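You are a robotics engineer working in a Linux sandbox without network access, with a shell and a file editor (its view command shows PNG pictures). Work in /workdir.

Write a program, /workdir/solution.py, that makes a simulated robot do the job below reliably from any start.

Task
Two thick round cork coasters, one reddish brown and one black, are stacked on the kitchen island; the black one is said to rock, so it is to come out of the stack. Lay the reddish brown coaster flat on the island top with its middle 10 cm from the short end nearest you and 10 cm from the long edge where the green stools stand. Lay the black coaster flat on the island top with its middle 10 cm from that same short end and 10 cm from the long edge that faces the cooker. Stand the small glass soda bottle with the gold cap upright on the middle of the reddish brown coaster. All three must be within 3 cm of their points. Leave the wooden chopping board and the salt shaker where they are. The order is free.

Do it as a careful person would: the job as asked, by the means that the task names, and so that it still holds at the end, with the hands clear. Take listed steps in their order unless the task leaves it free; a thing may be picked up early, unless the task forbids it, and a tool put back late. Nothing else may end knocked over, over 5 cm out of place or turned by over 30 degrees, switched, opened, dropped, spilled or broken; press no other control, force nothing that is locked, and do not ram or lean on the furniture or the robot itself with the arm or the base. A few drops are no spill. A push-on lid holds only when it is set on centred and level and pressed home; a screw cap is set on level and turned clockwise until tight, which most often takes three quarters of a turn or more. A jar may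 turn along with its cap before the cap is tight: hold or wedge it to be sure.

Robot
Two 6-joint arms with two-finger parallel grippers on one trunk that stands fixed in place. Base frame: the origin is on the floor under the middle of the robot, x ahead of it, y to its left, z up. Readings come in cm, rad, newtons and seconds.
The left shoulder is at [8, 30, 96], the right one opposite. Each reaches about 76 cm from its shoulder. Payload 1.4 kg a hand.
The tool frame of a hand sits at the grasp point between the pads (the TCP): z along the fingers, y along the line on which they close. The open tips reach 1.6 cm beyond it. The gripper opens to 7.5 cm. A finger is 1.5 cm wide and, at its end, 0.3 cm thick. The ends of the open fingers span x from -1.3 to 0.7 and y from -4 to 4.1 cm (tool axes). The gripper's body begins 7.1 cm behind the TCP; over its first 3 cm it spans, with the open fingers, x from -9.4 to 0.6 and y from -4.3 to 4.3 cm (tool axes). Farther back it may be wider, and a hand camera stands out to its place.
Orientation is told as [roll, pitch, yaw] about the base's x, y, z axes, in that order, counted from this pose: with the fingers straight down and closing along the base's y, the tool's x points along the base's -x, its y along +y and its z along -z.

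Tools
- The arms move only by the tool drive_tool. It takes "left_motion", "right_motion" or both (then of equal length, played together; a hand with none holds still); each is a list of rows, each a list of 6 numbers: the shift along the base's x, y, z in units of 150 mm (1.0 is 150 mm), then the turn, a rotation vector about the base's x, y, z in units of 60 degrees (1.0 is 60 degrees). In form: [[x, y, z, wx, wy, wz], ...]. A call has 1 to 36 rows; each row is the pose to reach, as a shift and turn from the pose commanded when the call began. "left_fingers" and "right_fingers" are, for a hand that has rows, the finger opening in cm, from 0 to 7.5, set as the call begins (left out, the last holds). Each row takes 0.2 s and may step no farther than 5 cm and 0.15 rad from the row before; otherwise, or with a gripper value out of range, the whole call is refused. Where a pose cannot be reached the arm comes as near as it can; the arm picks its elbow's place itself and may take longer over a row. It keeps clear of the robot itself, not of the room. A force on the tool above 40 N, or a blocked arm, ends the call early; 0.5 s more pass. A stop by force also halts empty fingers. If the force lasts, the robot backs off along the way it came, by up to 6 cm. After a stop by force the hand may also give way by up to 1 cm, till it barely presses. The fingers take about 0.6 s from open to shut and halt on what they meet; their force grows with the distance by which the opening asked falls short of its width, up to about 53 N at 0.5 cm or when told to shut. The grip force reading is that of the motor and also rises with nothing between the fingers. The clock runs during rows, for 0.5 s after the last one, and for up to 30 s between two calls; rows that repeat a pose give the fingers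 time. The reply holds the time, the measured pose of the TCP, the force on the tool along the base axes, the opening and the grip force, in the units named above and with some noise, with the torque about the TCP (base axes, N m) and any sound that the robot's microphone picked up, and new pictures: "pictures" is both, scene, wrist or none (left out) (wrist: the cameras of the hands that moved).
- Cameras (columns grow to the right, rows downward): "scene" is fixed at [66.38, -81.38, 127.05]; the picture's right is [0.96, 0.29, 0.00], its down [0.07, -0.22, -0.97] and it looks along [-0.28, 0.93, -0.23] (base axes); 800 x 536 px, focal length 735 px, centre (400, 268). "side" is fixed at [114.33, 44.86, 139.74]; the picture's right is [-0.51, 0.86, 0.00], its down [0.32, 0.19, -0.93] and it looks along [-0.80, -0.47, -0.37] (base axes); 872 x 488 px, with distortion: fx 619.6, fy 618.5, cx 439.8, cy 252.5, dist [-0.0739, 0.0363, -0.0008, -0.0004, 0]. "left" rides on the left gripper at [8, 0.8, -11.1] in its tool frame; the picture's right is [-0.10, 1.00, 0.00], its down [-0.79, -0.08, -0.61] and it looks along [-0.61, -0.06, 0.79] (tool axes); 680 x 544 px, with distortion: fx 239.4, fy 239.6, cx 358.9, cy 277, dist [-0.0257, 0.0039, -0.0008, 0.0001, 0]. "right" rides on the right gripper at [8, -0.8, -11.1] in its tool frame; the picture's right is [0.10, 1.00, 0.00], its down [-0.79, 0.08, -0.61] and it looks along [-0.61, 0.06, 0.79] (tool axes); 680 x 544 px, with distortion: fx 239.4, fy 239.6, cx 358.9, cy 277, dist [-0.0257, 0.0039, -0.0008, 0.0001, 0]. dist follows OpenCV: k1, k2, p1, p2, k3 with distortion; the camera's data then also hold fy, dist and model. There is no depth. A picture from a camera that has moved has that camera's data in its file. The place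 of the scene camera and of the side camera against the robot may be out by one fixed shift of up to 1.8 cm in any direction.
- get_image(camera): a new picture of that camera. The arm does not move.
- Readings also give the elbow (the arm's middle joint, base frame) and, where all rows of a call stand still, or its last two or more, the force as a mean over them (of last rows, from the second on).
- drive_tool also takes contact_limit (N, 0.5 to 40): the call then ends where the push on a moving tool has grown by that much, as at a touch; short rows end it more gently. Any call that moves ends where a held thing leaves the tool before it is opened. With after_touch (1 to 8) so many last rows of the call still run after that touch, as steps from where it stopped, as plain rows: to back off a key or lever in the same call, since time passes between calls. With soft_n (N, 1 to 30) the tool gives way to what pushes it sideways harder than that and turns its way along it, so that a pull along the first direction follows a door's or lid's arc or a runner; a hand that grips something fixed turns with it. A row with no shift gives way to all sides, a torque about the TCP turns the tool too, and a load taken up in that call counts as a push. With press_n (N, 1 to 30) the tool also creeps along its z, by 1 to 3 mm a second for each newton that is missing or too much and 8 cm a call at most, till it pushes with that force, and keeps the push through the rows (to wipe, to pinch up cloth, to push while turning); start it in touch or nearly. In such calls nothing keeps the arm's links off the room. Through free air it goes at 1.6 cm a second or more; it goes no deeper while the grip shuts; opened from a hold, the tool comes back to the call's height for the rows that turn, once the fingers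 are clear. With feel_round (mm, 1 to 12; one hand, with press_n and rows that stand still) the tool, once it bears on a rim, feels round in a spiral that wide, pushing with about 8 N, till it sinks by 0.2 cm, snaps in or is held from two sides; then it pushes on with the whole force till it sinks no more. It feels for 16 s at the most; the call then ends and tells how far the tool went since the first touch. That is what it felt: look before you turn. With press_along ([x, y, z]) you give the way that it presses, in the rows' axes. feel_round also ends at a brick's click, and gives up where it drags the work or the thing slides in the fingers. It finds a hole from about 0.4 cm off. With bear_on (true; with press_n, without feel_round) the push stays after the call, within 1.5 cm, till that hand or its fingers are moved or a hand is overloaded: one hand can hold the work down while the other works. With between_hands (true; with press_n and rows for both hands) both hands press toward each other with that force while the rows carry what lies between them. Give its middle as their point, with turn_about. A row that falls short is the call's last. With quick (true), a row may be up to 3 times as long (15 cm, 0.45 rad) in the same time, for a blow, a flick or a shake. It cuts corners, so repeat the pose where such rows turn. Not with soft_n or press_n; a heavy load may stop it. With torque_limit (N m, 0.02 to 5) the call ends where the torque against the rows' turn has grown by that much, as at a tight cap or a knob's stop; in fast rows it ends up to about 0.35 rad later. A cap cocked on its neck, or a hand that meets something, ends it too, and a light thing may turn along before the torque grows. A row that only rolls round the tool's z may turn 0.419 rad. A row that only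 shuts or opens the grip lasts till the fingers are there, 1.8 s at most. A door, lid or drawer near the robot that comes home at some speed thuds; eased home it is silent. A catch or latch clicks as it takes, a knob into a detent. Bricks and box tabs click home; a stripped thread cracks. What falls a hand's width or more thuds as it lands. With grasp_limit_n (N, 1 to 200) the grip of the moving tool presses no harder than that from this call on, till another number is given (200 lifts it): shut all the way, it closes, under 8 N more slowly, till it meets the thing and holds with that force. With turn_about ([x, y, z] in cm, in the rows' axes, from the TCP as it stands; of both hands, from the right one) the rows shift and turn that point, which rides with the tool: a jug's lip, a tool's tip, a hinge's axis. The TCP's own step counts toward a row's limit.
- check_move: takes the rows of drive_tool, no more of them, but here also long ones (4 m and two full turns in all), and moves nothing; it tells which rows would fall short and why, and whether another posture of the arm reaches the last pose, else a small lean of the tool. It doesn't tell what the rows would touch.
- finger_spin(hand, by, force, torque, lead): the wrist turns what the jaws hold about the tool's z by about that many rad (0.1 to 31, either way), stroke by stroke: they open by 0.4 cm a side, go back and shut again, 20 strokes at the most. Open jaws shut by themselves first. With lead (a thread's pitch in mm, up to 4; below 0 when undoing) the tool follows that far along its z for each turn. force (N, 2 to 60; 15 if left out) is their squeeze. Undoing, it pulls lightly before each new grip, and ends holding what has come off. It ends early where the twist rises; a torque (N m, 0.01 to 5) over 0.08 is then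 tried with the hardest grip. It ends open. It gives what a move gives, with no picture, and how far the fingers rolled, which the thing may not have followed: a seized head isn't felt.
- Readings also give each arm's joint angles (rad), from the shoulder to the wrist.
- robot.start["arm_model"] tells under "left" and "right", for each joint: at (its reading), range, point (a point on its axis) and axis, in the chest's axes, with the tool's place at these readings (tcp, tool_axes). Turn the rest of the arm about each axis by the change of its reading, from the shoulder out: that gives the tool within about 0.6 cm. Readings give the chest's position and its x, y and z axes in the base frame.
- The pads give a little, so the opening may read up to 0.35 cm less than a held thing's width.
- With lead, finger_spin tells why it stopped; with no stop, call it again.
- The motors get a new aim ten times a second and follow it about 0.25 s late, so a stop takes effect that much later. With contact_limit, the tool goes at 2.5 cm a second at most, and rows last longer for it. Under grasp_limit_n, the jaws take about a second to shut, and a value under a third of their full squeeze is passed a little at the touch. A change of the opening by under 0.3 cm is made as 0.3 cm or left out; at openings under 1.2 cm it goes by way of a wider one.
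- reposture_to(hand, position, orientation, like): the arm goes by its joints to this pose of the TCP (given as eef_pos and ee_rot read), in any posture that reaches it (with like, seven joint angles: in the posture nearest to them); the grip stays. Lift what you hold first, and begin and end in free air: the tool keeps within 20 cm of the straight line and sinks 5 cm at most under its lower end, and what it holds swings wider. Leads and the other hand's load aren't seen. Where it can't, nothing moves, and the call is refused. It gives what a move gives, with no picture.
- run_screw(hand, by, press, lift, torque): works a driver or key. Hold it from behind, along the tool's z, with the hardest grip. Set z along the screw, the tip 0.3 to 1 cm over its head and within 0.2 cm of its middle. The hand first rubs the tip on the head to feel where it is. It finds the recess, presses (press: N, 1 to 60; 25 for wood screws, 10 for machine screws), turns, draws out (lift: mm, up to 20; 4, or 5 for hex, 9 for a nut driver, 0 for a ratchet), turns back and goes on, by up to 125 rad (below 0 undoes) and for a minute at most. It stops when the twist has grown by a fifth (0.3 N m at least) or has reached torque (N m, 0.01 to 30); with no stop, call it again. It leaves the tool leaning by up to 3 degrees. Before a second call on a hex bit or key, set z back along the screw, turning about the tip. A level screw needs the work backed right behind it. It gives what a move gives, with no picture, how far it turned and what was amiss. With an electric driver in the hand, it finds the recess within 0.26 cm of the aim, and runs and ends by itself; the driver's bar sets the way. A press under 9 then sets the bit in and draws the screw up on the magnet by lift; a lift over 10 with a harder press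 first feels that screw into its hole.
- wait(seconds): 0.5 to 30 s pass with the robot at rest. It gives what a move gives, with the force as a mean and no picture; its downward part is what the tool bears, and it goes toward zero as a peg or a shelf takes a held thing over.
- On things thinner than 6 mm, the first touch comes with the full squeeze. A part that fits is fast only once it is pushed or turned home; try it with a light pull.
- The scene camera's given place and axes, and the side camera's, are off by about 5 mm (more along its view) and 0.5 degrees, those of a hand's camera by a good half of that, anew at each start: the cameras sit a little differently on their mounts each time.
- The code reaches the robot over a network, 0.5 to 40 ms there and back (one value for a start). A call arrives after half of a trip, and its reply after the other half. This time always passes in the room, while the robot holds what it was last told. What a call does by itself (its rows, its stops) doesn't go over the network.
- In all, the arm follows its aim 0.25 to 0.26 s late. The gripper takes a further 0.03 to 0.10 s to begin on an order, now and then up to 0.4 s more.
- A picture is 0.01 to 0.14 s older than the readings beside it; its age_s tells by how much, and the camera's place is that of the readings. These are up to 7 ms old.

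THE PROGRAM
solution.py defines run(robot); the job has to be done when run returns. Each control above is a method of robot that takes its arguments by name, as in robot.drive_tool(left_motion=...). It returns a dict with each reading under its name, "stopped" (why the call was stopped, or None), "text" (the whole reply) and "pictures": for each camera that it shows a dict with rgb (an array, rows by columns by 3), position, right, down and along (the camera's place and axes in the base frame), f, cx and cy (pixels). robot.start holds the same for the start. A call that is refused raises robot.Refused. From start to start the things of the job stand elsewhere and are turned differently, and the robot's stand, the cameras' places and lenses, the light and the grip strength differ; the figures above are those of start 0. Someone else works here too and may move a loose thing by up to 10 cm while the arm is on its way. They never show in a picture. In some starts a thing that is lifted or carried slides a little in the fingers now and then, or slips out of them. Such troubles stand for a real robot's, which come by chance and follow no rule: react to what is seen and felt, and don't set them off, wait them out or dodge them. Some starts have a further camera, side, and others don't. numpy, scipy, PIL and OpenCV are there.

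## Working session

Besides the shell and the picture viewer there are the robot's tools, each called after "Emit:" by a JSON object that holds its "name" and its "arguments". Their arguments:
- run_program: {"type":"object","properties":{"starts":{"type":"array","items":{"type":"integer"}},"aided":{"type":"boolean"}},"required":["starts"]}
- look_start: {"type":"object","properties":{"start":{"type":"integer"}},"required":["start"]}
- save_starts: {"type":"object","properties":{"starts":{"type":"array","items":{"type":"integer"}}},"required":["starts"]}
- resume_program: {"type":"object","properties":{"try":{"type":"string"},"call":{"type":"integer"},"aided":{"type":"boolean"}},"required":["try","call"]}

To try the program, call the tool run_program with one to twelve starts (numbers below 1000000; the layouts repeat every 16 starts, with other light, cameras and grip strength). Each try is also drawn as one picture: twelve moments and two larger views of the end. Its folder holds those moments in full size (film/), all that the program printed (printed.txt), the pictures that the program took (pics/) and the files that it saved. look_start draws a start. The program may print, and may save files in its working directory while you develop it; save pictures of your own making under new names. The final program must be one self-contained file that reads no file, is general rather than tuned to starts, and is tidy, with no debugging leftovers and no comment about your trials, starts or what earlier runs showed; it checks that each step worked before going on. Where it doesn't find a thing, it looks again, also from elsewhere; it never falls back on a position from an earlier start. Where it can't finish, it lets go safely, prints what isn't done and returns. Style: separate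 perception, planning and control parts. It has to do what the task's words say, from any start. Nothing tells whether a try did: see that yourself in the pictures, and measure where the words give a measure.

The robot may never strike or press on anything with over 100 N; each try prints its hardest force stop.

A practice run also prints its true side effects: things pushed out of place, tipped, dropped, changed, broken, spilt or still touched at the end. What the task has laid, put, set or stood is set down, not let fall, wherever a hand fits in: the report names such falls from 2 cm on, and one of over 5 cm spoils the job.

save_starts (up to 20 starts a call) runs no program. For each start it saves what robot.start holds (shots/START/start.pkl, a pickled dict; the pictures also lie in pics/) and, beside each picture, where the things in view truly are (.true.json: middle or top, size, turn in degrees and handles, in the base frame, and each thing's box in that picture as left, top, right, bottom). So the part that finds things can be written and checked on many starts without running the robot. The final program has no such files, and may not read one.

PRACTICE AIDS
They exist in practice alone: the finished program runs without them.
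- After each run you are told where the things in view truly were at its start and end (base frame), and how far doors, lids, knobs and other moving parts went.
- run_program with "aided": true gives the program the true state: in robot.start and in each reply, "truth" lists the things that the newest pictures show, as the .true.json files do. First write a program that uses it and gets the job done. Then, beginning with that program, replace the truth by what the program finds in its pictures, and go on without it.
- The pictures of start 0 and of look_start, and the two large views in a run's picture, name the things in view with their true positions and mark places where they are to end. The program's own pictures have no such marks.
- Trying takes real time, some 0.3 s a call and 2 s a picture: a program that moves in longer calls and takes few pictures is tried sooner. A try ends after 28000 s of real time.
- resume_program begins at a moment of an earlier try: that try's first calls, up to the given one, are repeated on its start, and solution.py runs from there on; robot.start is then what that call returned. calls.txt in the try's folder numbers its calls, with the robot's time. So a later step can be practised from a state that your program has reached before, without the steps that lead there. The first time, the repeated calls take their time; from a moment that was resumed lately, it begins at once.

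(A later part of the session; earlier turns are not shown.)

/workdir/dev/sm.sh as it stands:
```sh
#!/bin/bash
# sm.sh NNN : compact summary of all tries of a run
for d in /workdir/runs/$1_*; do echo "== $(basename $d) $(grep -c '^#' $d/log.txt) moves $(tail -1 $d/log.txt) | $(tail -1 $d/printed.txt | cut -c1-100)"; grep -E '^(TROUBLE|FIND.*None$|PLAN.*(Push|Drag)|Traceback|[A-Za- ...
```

View /workdir/runs/017_start93/film.png

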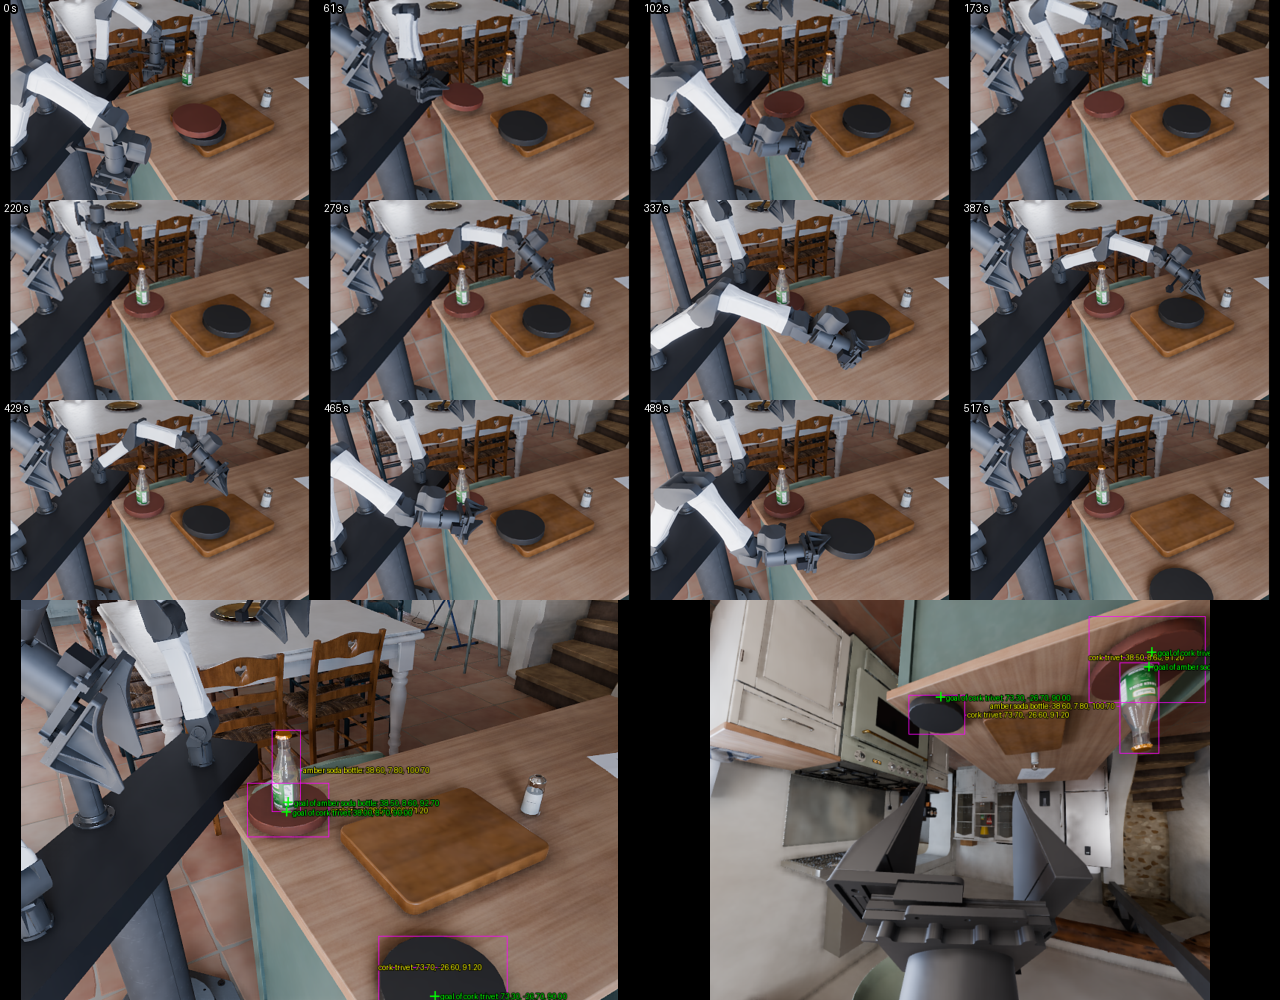

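Emit:
{"name": "run_program", "arguments": {"starts": [94,95,96,97,98,99,100,101,102,103,104,105]}}

```text
start 94: the program ran to its end; ended at 201 s after 149 calls; force stops 0; side effects: none; picture: runs/018_start94/film.png
truly, at the start (base frame, cm): cork trivet middle [56.8, -0.7, 96.4], turned -180.0 degrees; island top top [101.0, -0.5, 90.0], turned 0.0 degrees; cork trivet middle [57.8, -2.4, 94.0], turned -180.0 degrees; amber soda bottle middle [79.7, 25.7, 98.2], turned -109.0 degrees; right stool seat middle [65.9, 25.8, 74.7], slid to 13.5 (shut 0.0, open 14.0)
truly, at the end (base frame, cm): cork trivet middle [48.2, 24.1, 91.2], turned -175.0 degrees; island top top [101.0, -0.5, 90.0], turned 0.0 degrees; cork trivet middle [48.4, -25.7, 91.2], turned 164.0 degrees; amber soda bottle middle [48.4, 23.9, 100.7], turned -105.0 degrees
truly, parts that move: right stool seat slides from 0 (shut) to 140 (open) mm: 135 at the start, 135 to 135 on the way, 135 at the end
All three are in place.

start 95: the program ran to its end; ended at 194 s after 152 calls; force stops 0; side effects: none; picture: runs/018_start95/film.png
truly, at the start (base frame, cm): cork trivet middle [60.5, -0.7, 96.4], turned -180.0 degrees; island top top [101.0, -0.5, 90.0], turned 0.0 degrees; cork trivet middle [61.5, -2.4, 94.0], turned 180.0 degrees; amber soda bottle middle [79.5, 30.3, 98.2], turned -6.0 degrees; right stool seat middle [65.9, 25.8, 74.7], slid to 13.5 (shut 0.0, open 14.0)
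truly, at the end (base frame, cm): cork trivet middle [48.6, 24.1, 91.2], turned 179.0 degrees; island top top [101.0, -0.5, 90.0], turned 0.0 degrees; cork trivet middle [48.6, -25.7, 91.2], turned 173.0 degrees; amber soda bottle middle [49.0, 23.8, 100.7], turned -6.0 degrees
truly, parts that move: right stool seat slides from 0 (shut) to 140 (open) mm: 135 at the start, 135 to 135 on the way, 135 at the end
All three are in place.

start 96: the program ran to its end; ended at 196 s after 145 calls; force stops 0; side effects: none; picture: runs/018_start96/film.png
truly, at the start (base frame, cm): cork trivet middle [46.0, -5.7, 96.4], turned -180.0 degrees; island top top [101.0, -5.5, 90.0], turned 0.0 degrees; cork trivet middle [47.0, -7.4, 94.0], turned -180.0 degrees; amber soda bottle middle [74.5, 13.6, 98.2], turned -2.0 degrees; chopping board middle [57.5, -5.7, 91.4], turned 180.0 degrees; right stool seat middle [65.9, 20.8, 74.7], slid to 13.5 (shut 0.0, open 14.0)
truly, at the end (base frame, cm): cork trivet middle [48.5, 19.3, 91.2], turned -175.0 degrees; island top top [101.0, -5.5, 90.0], turned 0.0 degrees; cork trivet middle [48.7, -30.5, 91.2], turned 158.0 degrees; amber soda bottle middle [48.6, 19.6, 100.6], turned -2.0 degrees
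truly, parts that move: right stool seat slides from 0 (shut) to 140 (open) mm: 135 at the start, 135 to 135 on the way, 135 at the end
All three are in place.

start 97: the program ran to its end; ended at 200 s after 150 calls; force stops 0; side effects: none; picture: runs/018_start97/film.png
truly, at the start (base frame, cm): cork trivet middle [57.6, -0.7, 96.4], turned -180.0 degrees; island top top [101.0, -0.5, 90.0], turned 0.0 degrees; cork trivet middle [58.6, -2.4, 94.0], turned -180.0 degrees; amber soda bottle middle [78.1, 28.8, 98.2], turned -12.0 degrees; right stool seat middle [65.9, 25.8, 74.7], slid to 13.5 (shut 0.0, open 14.0)
truly, at the end (base frame, cm): cork trivet middle [48.5, 23.9, 91.2], turned 179.0 degrees; island top top [101.0, -0.5, 90.0], turned 0.0 degrees; cork trivet middle [48.7, -25.9, 91.2], turned 165.0 degrees; amber soda bottle middle [49.0, 23.8, 100.6], turned -12.0 degrees
truly, parts that move: right stool seat slides from 0 (shut) to 140 (open) mm: 135 at the start, 135 to 135 on the way, 135 at the end
All three are in place.

start 98: the program ran to its end; ended at 193 s after 148 calls; force stops 0; side effects: none; picture: runs/018_start98/film.png
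truly, at the start (base frame, cm): cork trivet middle [45.2, -5.7, 96.4], turned -180.0 degrees; island top top [101.0, -5.5, 90.0], turned 0.0 degrees; cork trivet middle [46.2, -7.4, 94.0], turned -180.0 degrees; amber soda bottle middle [65.4, 19.7, 98.2], turned 19.0 degrees; chopping board middle [56.7, -5.7, 91.4], turned 180.0 degrees; right stool seat middle [65.9, 20.8, 74.7], slid to 13.5 (shut 0.0, open 14.0)
truly, at the end (base frame, cm): cork trivet middle [48.8, 18.9, 91.2], turned -170.0 degrees; island top top [101.0, -5.5, 90.0], turned 0.0 degrees; cork trivet middle [49.1, -30.9, 91.2], turned 154.0 degrees; amber soda bottle middle [49.2, 18.6, 100.7], turned 19.0 degrees
truly, parts that move: right stool seat slides from 0 (shut) to 140 (open) mm: 135 at the start, 135 to 135 on the way, 135 at the end
All three are in place.

start 99: the program ran to its end; ended at 187 s after 141 calls; force stops 0; side effects: none; picture: runs/018_start99/film.png
truly, at the start (base frame, cm): cork trivet middle [51.4, -5.7, 96.4], turned -180.0 degrees; island top top [106.0, -5.5, 90.0], turned 0.0 degrees; cork trivet middle [52.4, -7.4, 94.0], turned -180.0 degrees; amber soda bottle middle [66.3, 16.9, 98.2], turned 168.0 degrees; chopping board middle [62.9, -5.7, 91.4], turned 180.0 degrees; right stool seat middle [70.9, 20.8, 74.7], slid to 13.5 (shut 0.0, open 14.0)
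truly, at the end (base frame, cm): cork trivet middle [53.5, 18.9, 91.2], turned 179.0 degrees; island top top [106.0, -5.5, 90.0], turned 0.0 degrees; cork trivet middle [53.4, -31.0, 91.2], turned 179.0 degrees; amber soda bottle middle [53.9, 18.8, 100.7], turned 168.0 degrees
truly, parts that move: right stool seat slides from 0 (shut) to 140 (open) mm: 135 at the start, 135 to 135 on the way, 135 at the end
All three are in place.

start 100: the program ran to its end; ended at 206 s after 153 calls; force stops 0; side effects: none; picture: runs/018_start100/film.png
truly, at the start (base frame, cm): cork trivet middle [63.8, -0.7, 96.4], turned -180.0 degrees; island top top [101.0, -0.5, 90.0], turned 0.0 degrees; cork trivet middle [64.8, -2.4, 94.0], turned 180.0 degrees; amber soda bottle middle [77.1, 29.9, 98.2], turned -33.0 degrees; right stool seat middle [65.9, 25.8, 74.7], slid to 13.5 (shut 0.0, open 14.0)
truly, at the end (base frame, cm): cork trivet middle [48.7, 23.9, 91.2], turned -179.0 degrees; island top top [101.0, -0.5, 90.0], turned 0.0 degrees; cork trivet middle [48.4, -25.5, 91.2], turned 169.0 degrees; amber soda bottle middle [49.1, 23.8, 100.7], turned -34.0 degrees
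truly, parts that move: right stool seat slides from 0 (shut) to 140 (open) mm: 135 at the start, 135 to 135 on the way, 135 at the end
All three are in place.

start 101: the program ran to its end; ended at 193 s after 149 calls; force stops 0; side effects: none; picture: runs/018_start101/film.png
truly, at the start (base frame, cm): cork trivet middle [58.6, -5.7, 96.4], turned -180.0 degrees; cork trivet middle [59.6, -7.4, 94.0], turned -180.0 degrees; amber soda bottle middle [74.2, 22.4, 98.2], turned 84.0 degrees; right stool seat middle [65.9, 20.8, 74.7], slid to 13.5 (shut 0.0, open 14.0)
truly, at the end (base frame, cm): cork trivet middle [48.4, 18.9, 91.2], turned -176.0 degrees; island top top [101.0, -5.5, 90.0], turned 0.0 degrees; cork trivet middle [48.6, -30.7, 91.2], turned 159.0 degrees; amber soda bottle middle [48.3, 18.4, 100.6], turned 84.0 degrees
truly, parts that move: right stool seat slides from 0 (shut) to 140 (open) mm: 135 at the start, 135 to 135 on the way, 135 at the end
All three are in place.

start 102: the program ran to its end; ended at 199 s after 153 calls; force stops 0; side effects: none; picture: runs/018_start102/film.png
truly, at the start (base frame, cm): cork trivet middle [49.5, 2.4, 96.4], turned -180.0 degrees; island top top [101.0, -0.5, 90.0], turned 0.0 degrees; cork trivet middle [50.5, 0.7, 94.0], turned -180.0 degrees; amber soda bottle middle [72.9, 25.5, 98.2], turned 47.0 degrees; right stool seat middle [65.9, 25.8, 74.7], slid to 13.5 (shut 0.0, open 14.0); chopping board middle [61.0, 2.4, 91.4], turned 180.0 degrees
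truly, at the end (base frame, cm): cork trivet middle [48.6, 23.9, 91.2], turned -175.0 degrees; island top top [101.0, -0.5, 90.0], turned 0.0 degrees; cork trivet middle [48.4, -25.8, 91.2], turned 165.0 degrees; amber soda bottle middle [48.6, 24.1, 100.7], turned 48.0 degrees
truly, parts that move: right stool seat slides from 0 (shut) to 140 (open) mm: 135 at the start, 135 to 135 on the way, 135 at the end
All three are in place.

start 103: the program ran to its end; ended at 211 s after 156 calls; force stops 0; side effects: none; picture: runs/018_start103/film.png
truly, at the start (base frame, cm): cork trivet middle [45.7, 4.3, 96.4], turned -180.0 degrees; island top top [101.0, 4.5, 90.0], turned 0.0 degrees; cork trivet middle [46.7, 2.6, 94.0], turned 180.0 degrees; amber soda bottle middle [69.2, 33.8, 98.2], turned -118.0 degrees; chopping board middle [57.2, 4.3, 91.4], turned 180.0 degrees
truly, at the end (base frame, cm): cork trivet middle [48.2, 28.9, 91.2], turned -171.0 degrees; island top top [101.0, 4.5, 90.0], turned 0.0 degrees; cork trivet middle [48.7, -20.5, 91.2], turned 167.0 degrees; amber soda bottle middle [47.9, 28.8, 100.7], turned -118.0 degrees
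truly, parts that move: right stool seat slides from 0 (shut) to 140 (open) mm: 135 at the start, 135 to 135 on the way, 135 at the end
All three are in place.

start 104: the program ran to its end; ended at 199 s after 155 calls; force stops 0; side effects: none; picture: runs/018_start104/film.png
truly, at the start (base frame, cm): cork trivet middle [58.3, -0.7, 96.4], turned -180.0 degrees; island top top [96.0, -0.5, 90.0], turned 0.0 degrees; cork trivet middle [59.3, -2.4, 94.0], turned 180.0 degrees; amber soda bottle middle [76.9, 27.2, 98.2], turned 172.0 degrees; right stool seat middle [60.9, 25.8, 74.7], slid to 13.5 (shut 0.0, open 14.0)
truly, at the end (base frame, cm): cork trivet middle [43.3, 24.1, 91.2], turned -180.0 degrees; island top top [96.0, -0.5, 90.0], turned 0.0 degrees; cork trivet middle [43.3, -25.7, 91.2], turned 165.0 degrees; amber soda bottle middle [43.3, 24.0, 100.7], turned 172.0 degrees
truly, parts that move: right stool seat slides from 0 (shut) to 140 (open) mm: 135 at the start, 135 to 135 on the way, 135 at the end
All three are in place.

start 105: the program ran to its end; ended at 194 s after 149 calls; force stops 0; side effects: none; picture: runs/018_start105/film.png
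truly, at the start (base frame, cm): cork trivet middle [53.1, 9.3, 96.4], turned -180.0 degrees; island top top [101.0, 9.5, 90.0], turned 0.0 degrees; cork trivet middle [54.1, 7.6, 94.0], turned 180.0 degrees; amber soda bottle middle [76.6, 31.0, 98.2], turned 60.0 degrees; right stool seat middle [65.9, 35.8, 74.7], slid to 13.5 (shut 0.0, open 14.0); chopping board middle [64.6, 9.3, 91.4], turned 180.0 degrees
truly, at the end (base frame, cm): cork trivet middle [48.1, 33.7, 91.2], turned -175.0 degrees; island top top [101.0, 9.5, 90.0], turned 0.0 degrees; cork trivet middle [48.5, -15.6, 91.2], turned -177.0 degrees; amber soda bottle middle [48.6, 33.8, 100.6], turned 60.0 degrees
truly, parts that move: right stool seat slides from 0 (shut) to 140 (open) mm: 135 at the start, 135 to 135 on the way, 135 at the end
All three are in place.
```

```bash
cd /workdir && dev/sm.sh 018 | cut -c1-150; grep -c FIND runs/018_*/log.txt | sed 's/runs.018_start//;s/.log.txt//' | tr '\n' ' '; echo; cat > dev/stats.py <<'E'
import sys,re,glob,numpy as np
V={};low=[]
for p in sys.argv[1:]:
  for f in sorted(glob.glob(f'/workdir/runs/{p}_*/log.txt')):
    for l in open(f):
        if l[0]!='L': continue
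        a,b,_=l.split('|');n=int(a.split()[0][1:])
        if n<2: continue
        for k,m,d,r in re.findall(r'(left|right):([\d.]+)\(([\d.]+),([\d.]+)\)',a):
            V.setdefault('hand',[]).append(float(m));V.setdefault('dpos',[]).append(float(d));V.setdefault('drot',[]).append(float(r))
            if float(m)<.6 or float(d)>1.5 or float(r)>3: low.append((f.split('/')[3],n,k,m,d,r))
        for k,m in re.findall(r'(scene|side):([\d.]+)',a): V.setdefault(k,[]).append(float(m))
for k,v in V.items(): print(k,len(v),np.percentile(v,[0,1,5,50,95,99,100]).round(2))
for x in low[:25]: print(*x)
E
python3 dev/stats.py 018; grep -h GRIP runs/018_*/log.txt | awk '{k=$2; for(i=3;i<=NF;i++) if($i=="low") v=$(i+1); if(!(k in mn)||v<mn[k])mn[k]=v; if(v>mx[k])mx[k]=v} END{for(k in mn) print k,mn[k],mx[k]}'
```

```text
== 018_start100 74 moves real 730 | All three are in place.
== 018_start101 70 moves real 688 | All three are in place.
== 018_start102 74 moves real 666 | All three are in place.
== 018_start103 68 moves real 717 | All three are in place.
== 018_start104 73 moves real 667 | All three are in place.
== 018_start105 70 moves real 646 | All three are in place.
== 018_start94 70 moves real 615 | All three are in place.
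== 018_start95 73 moves real 624 | All three are in place.
== 018_start96 69 moves real 655 | All three are in place.
== 018_start97 71 moves real 653 | All three are in place.
== 018_start98 72 moves real 666 | All three are in place.
== 018_start99 68 moves real 657 | All three are in place.
100:0 101:0 102:0 103:9 104:0 105:0 94:0 95:0 96:0 97:3 98:1 99:0 
hand 336 [0.46 0.51 0.59 0.81 0.9  0.91 0.93]
dpos 336 [0.   0.   0.08 0.2  0.82 1.2  2.6 ]
drot 336 [0.   0.   0.1  0.3  2.32 4.83 9.7 ]
scene 271 [0.37 0.43 0.48 0.83 0.91 0.93 0.94]
side 65 [0.49 0.5  0.56 0.78 0.88 0.89 0.89]
018_start100 2 right 0.87 1.2 4.9
018_start100 20 left 0.59 0.6 0.5
018_start100 21 left 0.59 0.5 0.2
018_start101 2 left 0.84 1.2 5.1
018_start101 19 left 0.58 0.2 0.5
018_start102 2 right 0.91 0.2 4.7
018_start102 18 left 0.59 0.3 0.4
018_start102 19 left 0.56 0.3 0.4
018_start102 21 left 0.58 0.3 0.1
018_start102 22 left 0.51 0.3 0.2
018_start102 23 left 0.56 0.1 0.1
018_start104 2 left 0.84 1.0 4.1
018_start104 2 right 0.90 0.3 3.8
018_start94 2 left 0.82 0.9 4.3
018_start94 14 right 0.56 0.2 0.4
018_start97 2 left 0.83 0.7 3.3
018_start97 2 right 0.87 2.6 9.7
018_start97 11 right 0.83 1.6 1.9
018_start97 19 left 0.53 0.2 0.2
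018_start97 20 left 0.54 0.5 0.3
018_start97 21 left 0.58 0.3 0.2
018_start97 22 left 0.57 0.1 0.3
018_start98 19 left 0.57 0.2 0.2
018_start98 22 left 0.59 0.2 0.3
018_start99 2 left 0.78 0.5 3.2
red 1.7 8.6
bottle 0.5 5.0
black 0.8 5.7
```

```bash
cd /workdir && grep -v '^#' runs/018_start97/log.txt | cut -c1-215 | sed 's/  */ /g' | head -12; grep -B1 -A1 FIND runs/018_start97/log.txt | cut -c1-200 | sed 's/  */ /g'| tail -12;  echo; grep -A1 FIND runs/018_start103/log.txt | cut -c1-215 | sed 's/  */ /g'| head -20
```

```text
L0 left:0.83(1.3,3.7) right:0.89(3.3,9.6) | red[57. -1.1 94.7]t0m0.94 black[57.5 -3.2 92.8]t0m0.54 | TRUE 
L1 left:0.85(0.8,3.3) right:0.88(2.6,9.7) scene:0.83 side:0.85 | red[57.1 -1.2 95.2]t0m0.94 black[58.1 -2.9 92.8]t0m0.77 | TRUE
L2 left:0.83(0.7,3.3) right:0.87(2.6,9.7) scene:0.79 side:0.80 | red[57.2 -1.1 95.2]t0m0.94 black[58.2 -2.9 92.8]t0m0.77 bottle[77.9 28.2 90. ]t0m0.51 | TRUE
FIND bottle [77.9 28.2 90. ] -> [77.9 28.2 90. ]
L3 left:0.80(0.1,0.4) right:0.87(0.2,1.1) scene:0.79 side:0.79 | red[57.2 -1.1 95.2]t0m0.95 black[58.2 -2.9 92.8]t0m0.79 bottle[77.9 28.2 90. ]t0m0.53 | TRUE 
PLAN red RimPinch goal [47.8 23.8 90. ] {'hand': 'left', 'azimuth': -45.0, 'roll': -90.0, 'dip': 5.0, 'depth': 1.9} 1s
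L4 left:0.84(0.3,0.3) scene:0.80 | red[57.1 -1.1 95.2]t0m0.93 black[58.2 -2.9 92.8]t0m0.80 bottle[77.9 28.3 90. ]t0m0.51 | TRUE 
L5 left:0.69(0.1,0.2) scene:0.80 | red[57. -1.1 95.2]t0m0.81 black[58.2 -2.9 92.8]t0m0.77 bottle[77.9 28.3 90. ]t0m0.51 | TRUE 
L6 left:0.78(0.2,0.3) scene:0.79 | red[56.9 -1.3 97.5]t2m0.81 black[58.3 -3.1 92.8]t0m0.83 bottle[77.9 28.3 90. ]t0m0.53 | TRUE 
GRIP red h1.2 r8.0 low 7.2 F 51.0
L7 left:0.65(0.1,0.2) scene:0.78 | red[53.8 7.8 98.9]t4m0.77 black[58.4 -3.1 92.8]t0m0.83 bottle[77.8 28.3 90. ]t0m0.51 | TRUE 
GRIP red h1.2 r8.0 low 8.3 F 51.0
#11 27 r travel<look_from<look_around n4 p[ 32. -29.4 119.1] dip50 e[-0.4 0. -0.2]1.8 f[ 0. -1. 0.] w7.5 
FIND bottle [77.9 28.2 90. ] -> [77.9 28.2 90. ]
L3 left:0.80(0.1,0.4) right:0.87(0.2,1.1) scene:0.79 side:0.79 | red[57.2 -1.1 95.2]t0m0.95 black[58.2 -2.9 92.8]t0m0.79 bottle[77.9 28.2 90. ]t0m0.53 | TRUE 
--
#54 83 l travel<look_from<look_around n12 p[ 32.9 29.6 121.7] dip42 e[ 0.4 -0. 0.5]1.4 f[-1. -0. -4.] w7.5 
FIND bottle [77.7 28.2 90. ] -> [77.6 28.3 90. ]
L10 left:0.83(0.6,0.5) right:0.87(0.1,0.3) scene:0.76 side:0.77 | red[48.2 23.7 90. ]t0m0.89 black[58.6 -3.2 92.8]t0m0.88 bottle[77.7 28.2 90. ]t0m0.53 | TRUE 
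--
#101 144 r travel<look_from<look_around n10 p[ 33. -28.9 119.2] dip49 e[ 0. -0. 0.8]0.5 f[ 0. 2. -2.] w7.5 
FIND bottle [77.7 28.3 90. ] -> [77.8 28.3 90. ]
L17 left:0.82(0.1,0.1) right:0.88(1.0,0.9) scene:0.70 side:0.73 | red[48.1 23.8 90. ]t0m0.91 black[ 48.3 -26.3 90. ]t0m0.80 bottle[77.7 28.3 90. ]t0m0.52 | TRUE 

FIND black [ 49.1 -20.6 90. ] -> [ 49.2 -20.5 90. ]
L16 left:0.85(0.2,0.2) right:0.87(0.3,0.4) scene:0.46 side:0.55 | red[48.6 29.1 90. ]t0m0.80 bottle[69.6 34.1 90. ]t0m0.72 black[ 49.4 -20.6 90. ]t0m0.58 | TRUE 
--
FIND board [57.8 4.4 90. ] -> [57.8 4.4 90. ]
FIND black [ 49.4 -20.6 90. ] -> [ 49.6 -20.5 90. ]
L17 left:0.66(0.5,0.6) scene:0.46 right:0.87(0.0,0.1) side:0.65 | red[48.7 29.1 90. ]t0m0.79 bottle[69.7 34.2 90. ]t0m0.69 black[ 49.4 -20.6 90. ]t0m0.48 | TRUE 
--
FIND board [57.8 4.4 90. ] -> [57.8 4.4 90. ]
FIND black [ 49.4 -20.6 90. ] -> [ 49.7 -20.5 90. ]
L18 left:0.65(0.3,0.4) scene:0.37 right:0.86(0.0,0.0) side:0.63 | red[48.7 29.1 90. ]t0m0.79 bottle[69.7 34.2 90. ]t0m0.65 black[ 49.4 -20.6 90. ]t0m0.54 | TRUE 
--
FIND board [57.8 4.4 90. ] -> [57.8 4.4 90. ]
FIND black [ 49.4 -20.6 90. ] -> [ 49.7 -20.4 90. ]
L19 left:0.67(0.3,0.3) scene:0.40 right:0.88(0.0,0.1) side:0.59 | red[48.7 29.1 90. ]t0m0.75 bottle[69.1 34.5 91.6]t1m0.72 black[ 49.4 -20.6 90. ]t0m0.52 | TRUE 
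--
FIND black [ 49.4 -20.6 90. ] -> [ 49.7 -20.5 90. ]
L20 left:0.74(0.2,0.2) scene:0.45 right:0.89(0.0,0.1) side:0.62 | red[48.7 29.1 90. ]t0m0.79 bottle[60.1 32.1 94.2]t2m0.69 black[ 49.4 -20.6 90. ]t0m0.53 | TRUE 
--
FIND black [ 49.4 -20.6 90. ] -> [ 49.7 -20.5 90. ]
L21 left:0.67(0.4,0.4) scene:0.45 right:0.88(0.0,0.0) side:0.86 | red[48.6 29.1 90. ]t0m0.78 bottle[49. 29.5 94.6]t1m0.74 black[ 49.4 -20.6 90. ]t0m0.52 | TRUE 
```

```bash
cd /workdir/dev && grep '^L' ../runs/018_start103/log.txt | cut -d'|' -f1 | sed 's/([^)]*)//g' | tr '\n' ';'; python3 lk.py 018_start103 3,18 scene,side
```

```text
L0 left:0.81 right:0.92 ;L1 left:0.82 right:0.92 scene:0.42 side:0.69 ;L2 left:0.79 right:0.88 scene:0.45 side:0.64 ;L3 left:0.80 right:0.84 scene:0.47 side:0.65 ;L4 left:0.82 scene:0.46 ;L5 left:0.78 scene:0.47 ;L6 left:0.74 scene:0.48 ;L7 left:0.80 scene:0.46 ;L8 left:0.79 scene:0.44 ;L9 left:0.68 scene:0.46 ;L10 left:0.84 right:0.84 scene:0.51 side:0.59 ;L11 right:0.83 scene:0.51 ;L12 right:0.79 scene:0.50 ;L13 right:0.87 scene:0.51 ;L14 right:0.79 scene:0.53 ;L15 right:0.82 scene:0.50 ;L16 left:0.85 right:0.87 scene:0.46 side:0.55 ;L17 left:0.66 scene:0.46 right:0.87 side:0.65 ;L18 left:0.65 scene:0.37 right:0.86 side:0.63 ;L19 left:0.67 scene:0.40 right:0.88 side:0.59 ;L20 left:0.74 scene:0.45 right:0.89 side:0.62 ;L21 left:0.67 scene:0.45 right:0.88 side:0.86 ;L22 left:0.82 right:0.87 scene:0.42 side:0.62 ;
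```

View /tmp/lk.png

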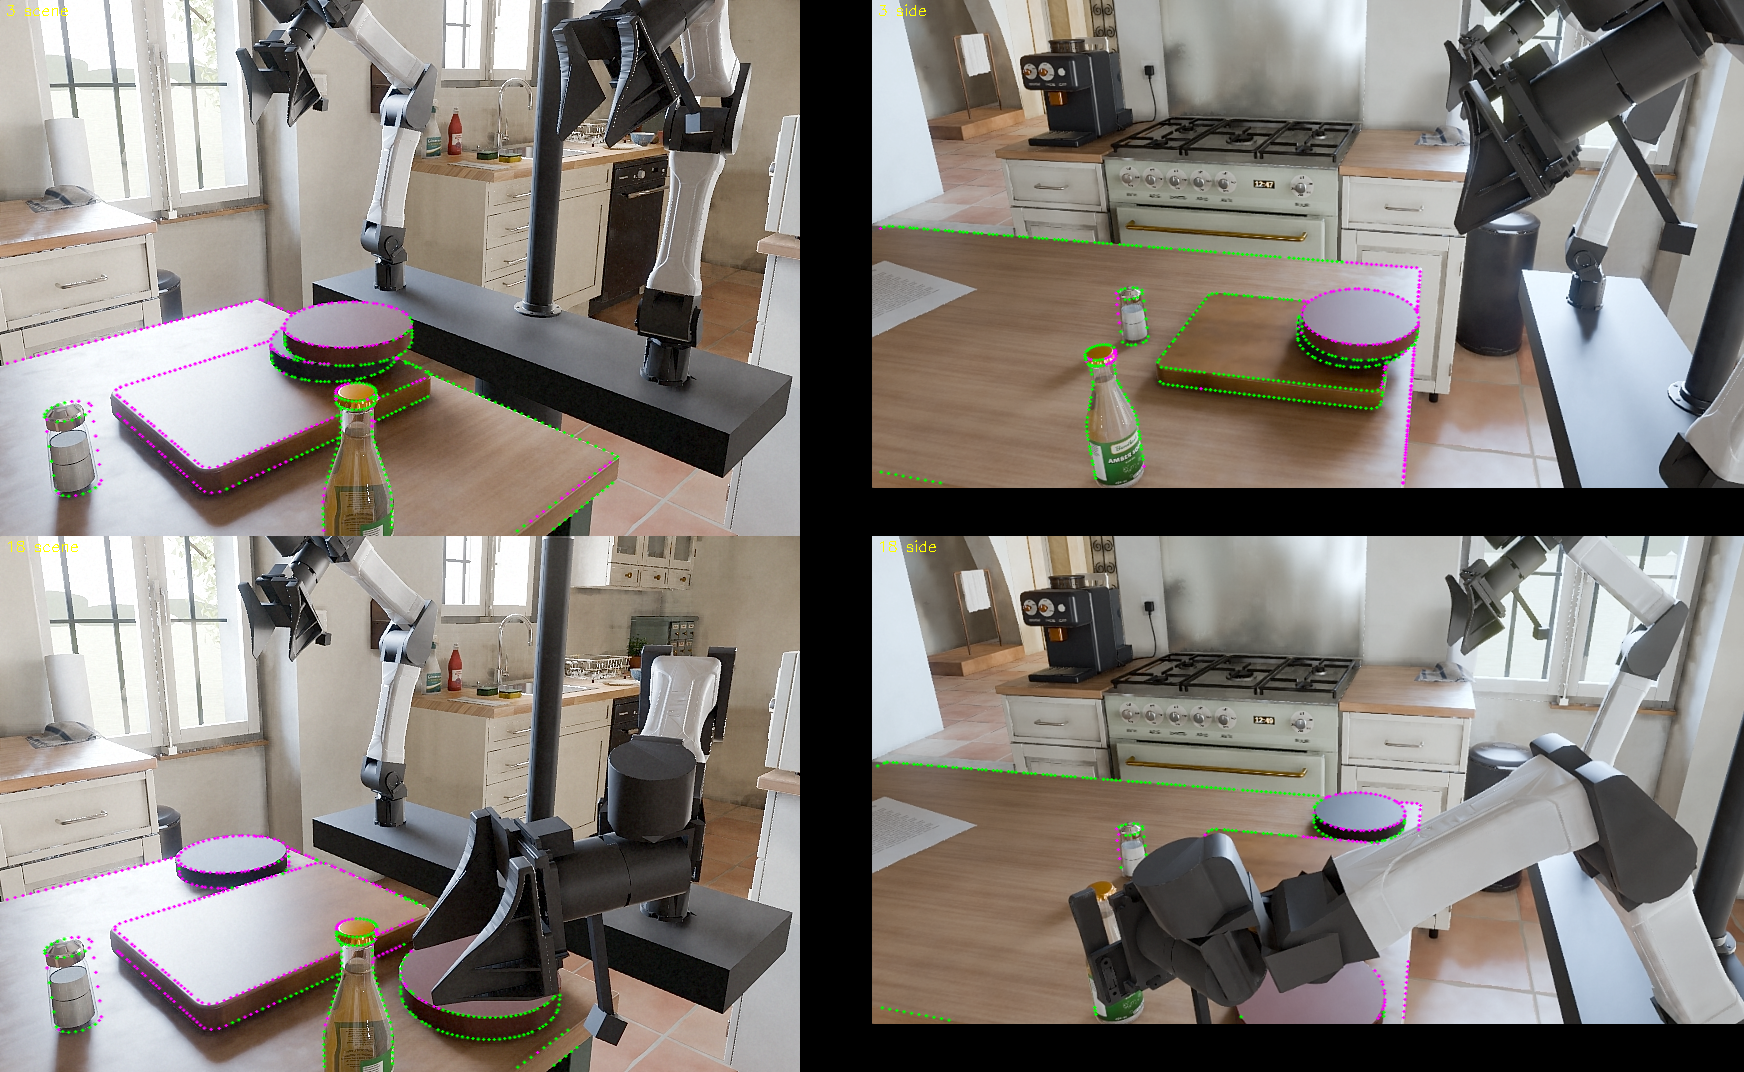

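Emit:
{"name": "run_program", "arguments": {"starts": [1005,1012,1020,1023,1037,1044,1053,1066,1071,1080,1085,1099]}}

```text
start 1005: the program ran to its end; ended at 199 s after 150 calls; force stops 0; side effects: none; picture: runs/019_start1005/film.png
truly, at the start (base frame, cm): cork trivet middle [62.3, -2.3, 96.4], turned -135.0 degrees; island top top [93.0, 28.6, 90.0], turned 45.0 degrees; cork trivet middle [64.3, -2.8, 94.0], turned -135.0 degrees; amber soda bottle middle [52.2, 31.7, 98.2], turned -47.0 degrees; right stool seat middle [49.5, 22.4, 74.7], slid to 13.5 (shut 0.0, open 14.0); right stool lever middle [40.1, 17.1, 66.0], turned to -0.0 degrees (shut 0.0, open 14.0)
truly, at the end (base frame, cm): cork trivet middle [38.4, 8.7, 91.2], turned -136.0 degrees; island top top [93.0, 28.6, 90.0], turned 45.0 degrees; cork trivet middle [73.7, -26.3, 91.2], turned -141.0 degrees; amber soda bottle middle [38.5, 8.2, 100.7], turned -47.0 degrees
truly, parts that move: right stool seat slides from 0 (shut) to 140 (open) mm: 135 at the start, 135 to 135 on the way, 135 at the end; right stool lever turns from 0 (shut) to 14 (open) degrees: -0 at the start, -0 to -0 on the way, -0 at the end
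All three are in place.

start 1012: the program ran to its end; ended at 204 s after 155 calls; force stops 0; side effects: none; picture: runs/019_start1012/film.png
truly, at the start (base frame, cm): cork trivet middle [63.8, -0.7, 96.4], turned -180.0 degrees; island top top [101.0, -0.5, 90.0], turned 0.0 degrees; cork trivet middle [64.8, -2.4, 94.0], turned 180.0 degrees; amber soda bottle middle [77.1, 29.9, 98.2], turned -33.0 degrees; right stool seat middle [65.9, 25.8, 74.7], slid to 13.5 (shut 0.0, open 14.0)
truly, at the end (base frame, cm): cork trivet middle [48.6, 23.8, 91.2], turned 178.0 degrees; island top top [101.0, -0.5, 90.0], turned 0.0 degrees; cork trivet middle [48.4, -25.7, 91.2], turned 174.0 degrees; amber soda bottle middle [49.1, 23.6, 100.6], turned -33.0 degrees
truly, parts that move: right stool seat slides from 0 (shut) to 140 (open) mm: 135 at the start, 135 to 135 on the way, 135 at the end
All three are in place.

start 1020: the program ran to its end; ended at 186 s after 146 calls; force stops 0; side effects: none; picture: runs/019_start1020/film.png
truly, at the start (base frame, cm): cork trivet middle [62.0, 4.3, 96.4], turned -180.0 degrees; cork trivet middle [63.0, 2.6, 94.0], turned -180.0 degrees; amber soda bottle middle [68.1, 31.2, 98.2], turned -160.0 degrees; right stool seat middle [65.9, 30.8, 74.7], slid to 13.5 (shut 0.0, open 14.0)
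truly, at the end (base frame, cm): cork trivet middle [48.3, 28.8, 91.2], turned -179.0 degrees; island top top [101.0, 4.5, 90.0], turned 0.0 degrees; cork trivet middle [48.5, -20.5, 91.2], turned 174.0 degrees; amber soda bottle middle [48.7, 28.4, 100.7], turned -160.0 degrees
truly, parts that move: right stool seat slides from 0 (shut) to 140 (open) mm: 135 at the start, 135 to 135 on the way, 135 at the end
All three are in place.

start 1023: the program ran to its end; ended at 255 s after 199 calls; force stops 0; side effects: none; picture: runs/019_start1023/film.png
truly, at the start (base frame, cm): cork trivet middle [60.5, -0.7, 96.4], turned -180.0 degrees; cork trivet middle [61.5, -2.4, 94.0], turned 180.0 degrees; amber soda bottle middle [79.5, 30.3, 98.2], turned -6.0 degrees; right stool seat middle [65.9, 25.8, 74.7], slid to 13.5 (shut 0.0, open 14.0)
truly, at the end (base frame, cm): cork trivet middle [48.5, 23.7, 91.2], turned -179.0 degrees; island top top [101.0, -0.5, 90.0], turned 0.0 degrees; cork trivet middle [47.9, -25.5, 91.2], turned 150.0 degrees; amber soda bottle middle [48.8, 23.5, 100.6], turned -7.0 degrees
truly, parts that move: right stool seat slides from 0 (shut) to 140 (open) mm: 135 at the start, 135 to 135 on the way, 135 at the end
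the black coaster is no longer where it was
All three are in place.

start 1037: the program ran to its end; ended at 198 s after 147 calls; force stops 0; side effects: none; picture: runs/019_start1037/film.png
truly, at the start (base frame, cm): cork trivet middle [62.3, -2.3, 96.4], turned -135.0 degrees; island top top [93.0, 28.6, 90.0], turned 45.0 degrees; cork trivet middle [64.3, -2.8, 94.0], turned -135.0 degrees; amber soda bottle middle [52.2, 31.7, 98.2], turned -47.0 degrees; right stool seat middle [49.5, 22.4, 74.7], slid to 13.5 (shut 0.0, open 14.0); right stool lever middle [40.1, 17.1, 66.0], turned to -0.0 degrees (shut 0.0, open 14.0)
truly, at the end (base frame, cm): cork trivet middle [38.2, 8.5, 91.2], turned -130.0 degrees; island top top [93.0, 28.6, 90.0], turned 45.0 degrees; cork trivet middle [73.3, -26.4, 91.2], turned -134.0 degrees; amber soda bottle middle [38.8, 7.8, 100.6], turned -47.0 degrees
truly, parts that move: right stool seat slides from 0 (shut) to 140 (open) mm: 135 at the start, 135 to 135 on the way, 135 at the end; right stool lever turns from 0 (shut) to 14 (open) degrees: -0 at the start, -0 to -0 on the way, -0 at the end
All three are in place.

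start 1044: the program ran to its end; ended at 198 s after 152 calls; force stops 0; side effects: none; picture: runs/019_start1044/film.png
truly, at the start (base frame, cm): cork trivet middle [63.8, -0.7, 96.4], turned -180.0 degrees; island top top [101.0, -0.5, 90.0], turned 0.0 degrees; cork trivet middle [64.8, -2.4, 94.0], turned 180.0 degrees; amber soda bottle middle [77.1, 29.9, 98.2], turned -33.0 degrees; right stool seat middle [65.9, 25.8, 74.7], slid to 13.5 (shut 0.0, open 14.0)
truly, at the end (base frame, cm): cork trivet middle [48.5, 23.9, 91.2], turned 179.0 degrees; island top top [101.0, -0.5, 90.0], turned 0.0 degrees; cork trivet middle [48.4, -25.7, 91.2], turned 169.0 degrees; amber soda bottle middle [48.3, 24.4, 100.6], turned -33.0 degrees
truly, parts that move: right stool seat slides from 0 (shut) to 140 (open) mm: 135 at the start, 135 to 135 on the way, 135 at the end
All three are in place.

start 1053: the program ran to its end; ended at 241 s after 183 calls; force stops 0; side effects: none; picture: runs/019_start1053/film.png
truly, at the start (base frame, cm): cork trivet middle [62.3, -2.3, 96.4], turned -135.0 degrees; island top top [93.0, 28.6, 90.0], turned 45.0 degrees; cork trivet middle [64.3, -2.8, 94.0], turned -135.0 degrees; amber soda bottle middle [52.2, 31.7, 98.2], turned -47.0 degrees; right stool seat middle [49.5, 22.4, 74.7], slid to 13.5 (shut 0.0, open 14.0); right stool lever middle [40.1, 17.1, 66.0], turned to -0.0 degrees (shut 0.0, open 14.0)
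truly, at the end (base frame, cm): cork trivet middle [38.4, 8.7, 91.2], turned -133.0 degrees; island top top [93.0, 28.6, 90.0], turned 45.0 degrees; cork trivet middle [73.7, -26.1, 91.2], turned -139.0 degrees; amber soda bottle middle [38.7, 8.1, 100.7], turned -52.0 degrees
truly, parts that move: right stool seat slides from 0 (shut) to 140 (open) mm: 135 at the start, 135 to 135 on the way, 135 at the end; right stool lever turns from 0 (shut) to 14 (open) degrees: -0 at the start, -0 to -0 on the way, -0 at the end
the left arm stopped: stopped in row 3 (left hand): the held thing left the tool; the commanded pose is now the measured one
All three are in place.

start 1066: the program ran to its end; ended at 199 s after 145 calls; force stops 0; side effects: none; picture: runs/019_start1066/film.png
truly, at the start (base frame, cm): cork trivet middle [55.8, -0.7, 96.4], turned -180.0 degrees; island top top [96.0, -0.5, 90.0], turned 0.0 degrees; cork trivet middle [56.8, -2.4, 94.0], turned -180.0 degrees; amber soda bottle middle [65.1, 23.2, 98.2], turned -137.0 degrees; right stool seat middle [60.9, 25.8, 74.7], slid to 13.5 (shut 0.0, open 14.0)
truly, at the end (base frame, cm): cork trivet middle [43.7, 23.6, 91.2], turned 180.0 degrees; island top top [96.0, -0.5, 90.0], turned 0.0 degrees; cork trivet middle [43.7, -25.8, 91.2], turned 166.0 degrees; amber soda bottle middle [43.8, 23.3, 100.7], turned -138.0 degrees
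truly, parts that move: right stool seat slides from 0 (shut) to 140 (open) mm: 135 at the start, 135 to 135 on the way, 135 at the end
All three are in place.

start 1071: the program ran to its end; ended at 192 s after 148 calls; force stops 0; side effects: none; picture: runs/019_start1071/film.png
truly, at the start (base frame, cm): cork trivet middle [60.5, -0.7, 96.4], turned -180.0 degrees; cork trivet middle [61.5, -2.4, 94.0], turned 180.0 degrees; amber soda bottle middle [79.5, 30.3, 98.2], turned -6.0 degrees; right stool seat middle [65.9, 25.8, 74.7], slid to 13.5 (shut 0.0, open 14.0)
truly, at the end (base frame, cm): cork trivet middle [48.5, 24.1, 91.2], turned 178.0 degrees; island top top [101.0, -0.5, 90.0], turned 0.0 degrees; cork trivet middle [48.3, -25.5, 91.2], turned 169.0 degrees; amber soda bottle middle [49.2, 24.1, 100.7], turned -7.0 degrees
truly, parts that move: right stool seat slides from 0 (shut) to 140 (open) mm: 135 at the start, 135 to 135 on the way, 135 at the end
All three are in place.

start 1080: the program ran to its end; ended at 196 s after 154 calls; force stops 0; side effects: none; picture: runs/019_start1080/film.png
truly, at the start (base frame, cm): cork trivet middle [58.3, -0.7, 96.4], turned -180.0 degrees; island top top [96.0, -0.5, 90.0], turned 0.0 degrees; cork trivet middle [59.3, -2.4, 94.0], turned 180.0 degrees; amber soda bottle middle [76.9, 27.2, 98.2], turned 172.0 degrees; right stool seat middle [60.9, 25.8, 74.7], slid to 13.5 (shut 0.0, open 14.0)
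truly, at the end (base frame, cm): cork trivet middle [43.7, 24.0, 91.2], turned -175.0 degrees; island top top [96.0, -0.5, 90.0], turned 0.0 degrees; cork trivet middle [43.2, -25.9, 91.2], turned 165.0 degrees; amber soda bottle middle [43.6, 24.1, 100.7], turned 169.0 degrees
truly, parts that move: right stool seat slides from 0 (shut) to 140 (open) mm: 135 at the start, 135 to 135 on the way, 135 at the end
All three are in place.

start 1085: the program ran to its end; ended at 258 s after 194 calls; force stops 0; side effects: none; picture: runs/019_start1085/film.png
truly, at the start (base frame, cm): cork trivet middle [62.3, -2.3, 96.4], turned -135.0 degrees; island top top [93.0, 28.6, 90.0], turned 45.0 degrees; cork trivet middle [64.3, -2.8, 94.0], turned -135.0 degrees; amber soda bottle middle [52.2, 31.7, 98.2], turned -47.0 degrees; right stool seat middle [49.5, 22.4, 74.7], slid to 13.5 (shut 0.0, open 14.0); right stool lever middle [40.1, 17.1, 66.0], turned to -0.0 degrees (shut 0.0, open 14.0)
truly, at the end (base frame, cm): cork trivet middle [38.3, 8.9, 91.2], turned -137.0 degrees; island top top [93.0, 28.6, 90.0], turned 45.0 degrees; cork trivet middle [73.7, -26.3, 91.2], turned -141.0 degrees; amber soda bottle middle [38.4, 8.5, 100.7], turned -49.0 degrees
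truly, parts that move: right stool seat slides from 0 (shut) to 140 (open) mm: 135 at the start, 135 to 135 on the way, 135 at the end; right stool lever turns from 0 (shut) to 14 (open) degrees: -0 at the start, -0 to -0 on the way, -0 at the end
the bottle has slid in the fingers
All three are in place.

start 1099: the program ran to its end; ended at 194 s after 145 calls; force stops 0; side effects: none; picture: runs/019_start1099/film.png
truly, at the start (base frame, cm): cork trivet middle [44.9, -0.7, 96.4], turned -180.0 degrees; island top top [101.0, -0.5, 90.0], turned 0.0 degrees; cork trivet middle [45.9, -2.4, 94.0], turned -180.0 degrees; amber soda bottle middle [65.3, 26.0, 98.2], turned -147.0 degrees; right stool seat middle [65.9, 25.8, 74.7], slid to 13.5 (shut 0.0, open 14.0); chopping board middle [56.4, -0.7, 91.4], turned -180.0 degrees
truly, at the end (base frame, cm): cork trivet middle [48.2, 24.0, 91.2], turned 180.0 degrees; island top top [101.0, -0.5, 90.0], turned 0.0 degrees; cork trivet middle [48.5, -25.6, 91.2], turned 159.0 degrees; amber soda bottle middle [48.1, 23.8, 100.6], turned -143.0 degrees
truly, parts that move: right stool seat slides from 0 (shut) to 140 (open) mm: 135 at the start, 135 to 135 on the way, 135 at the end
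All three are in place.
```

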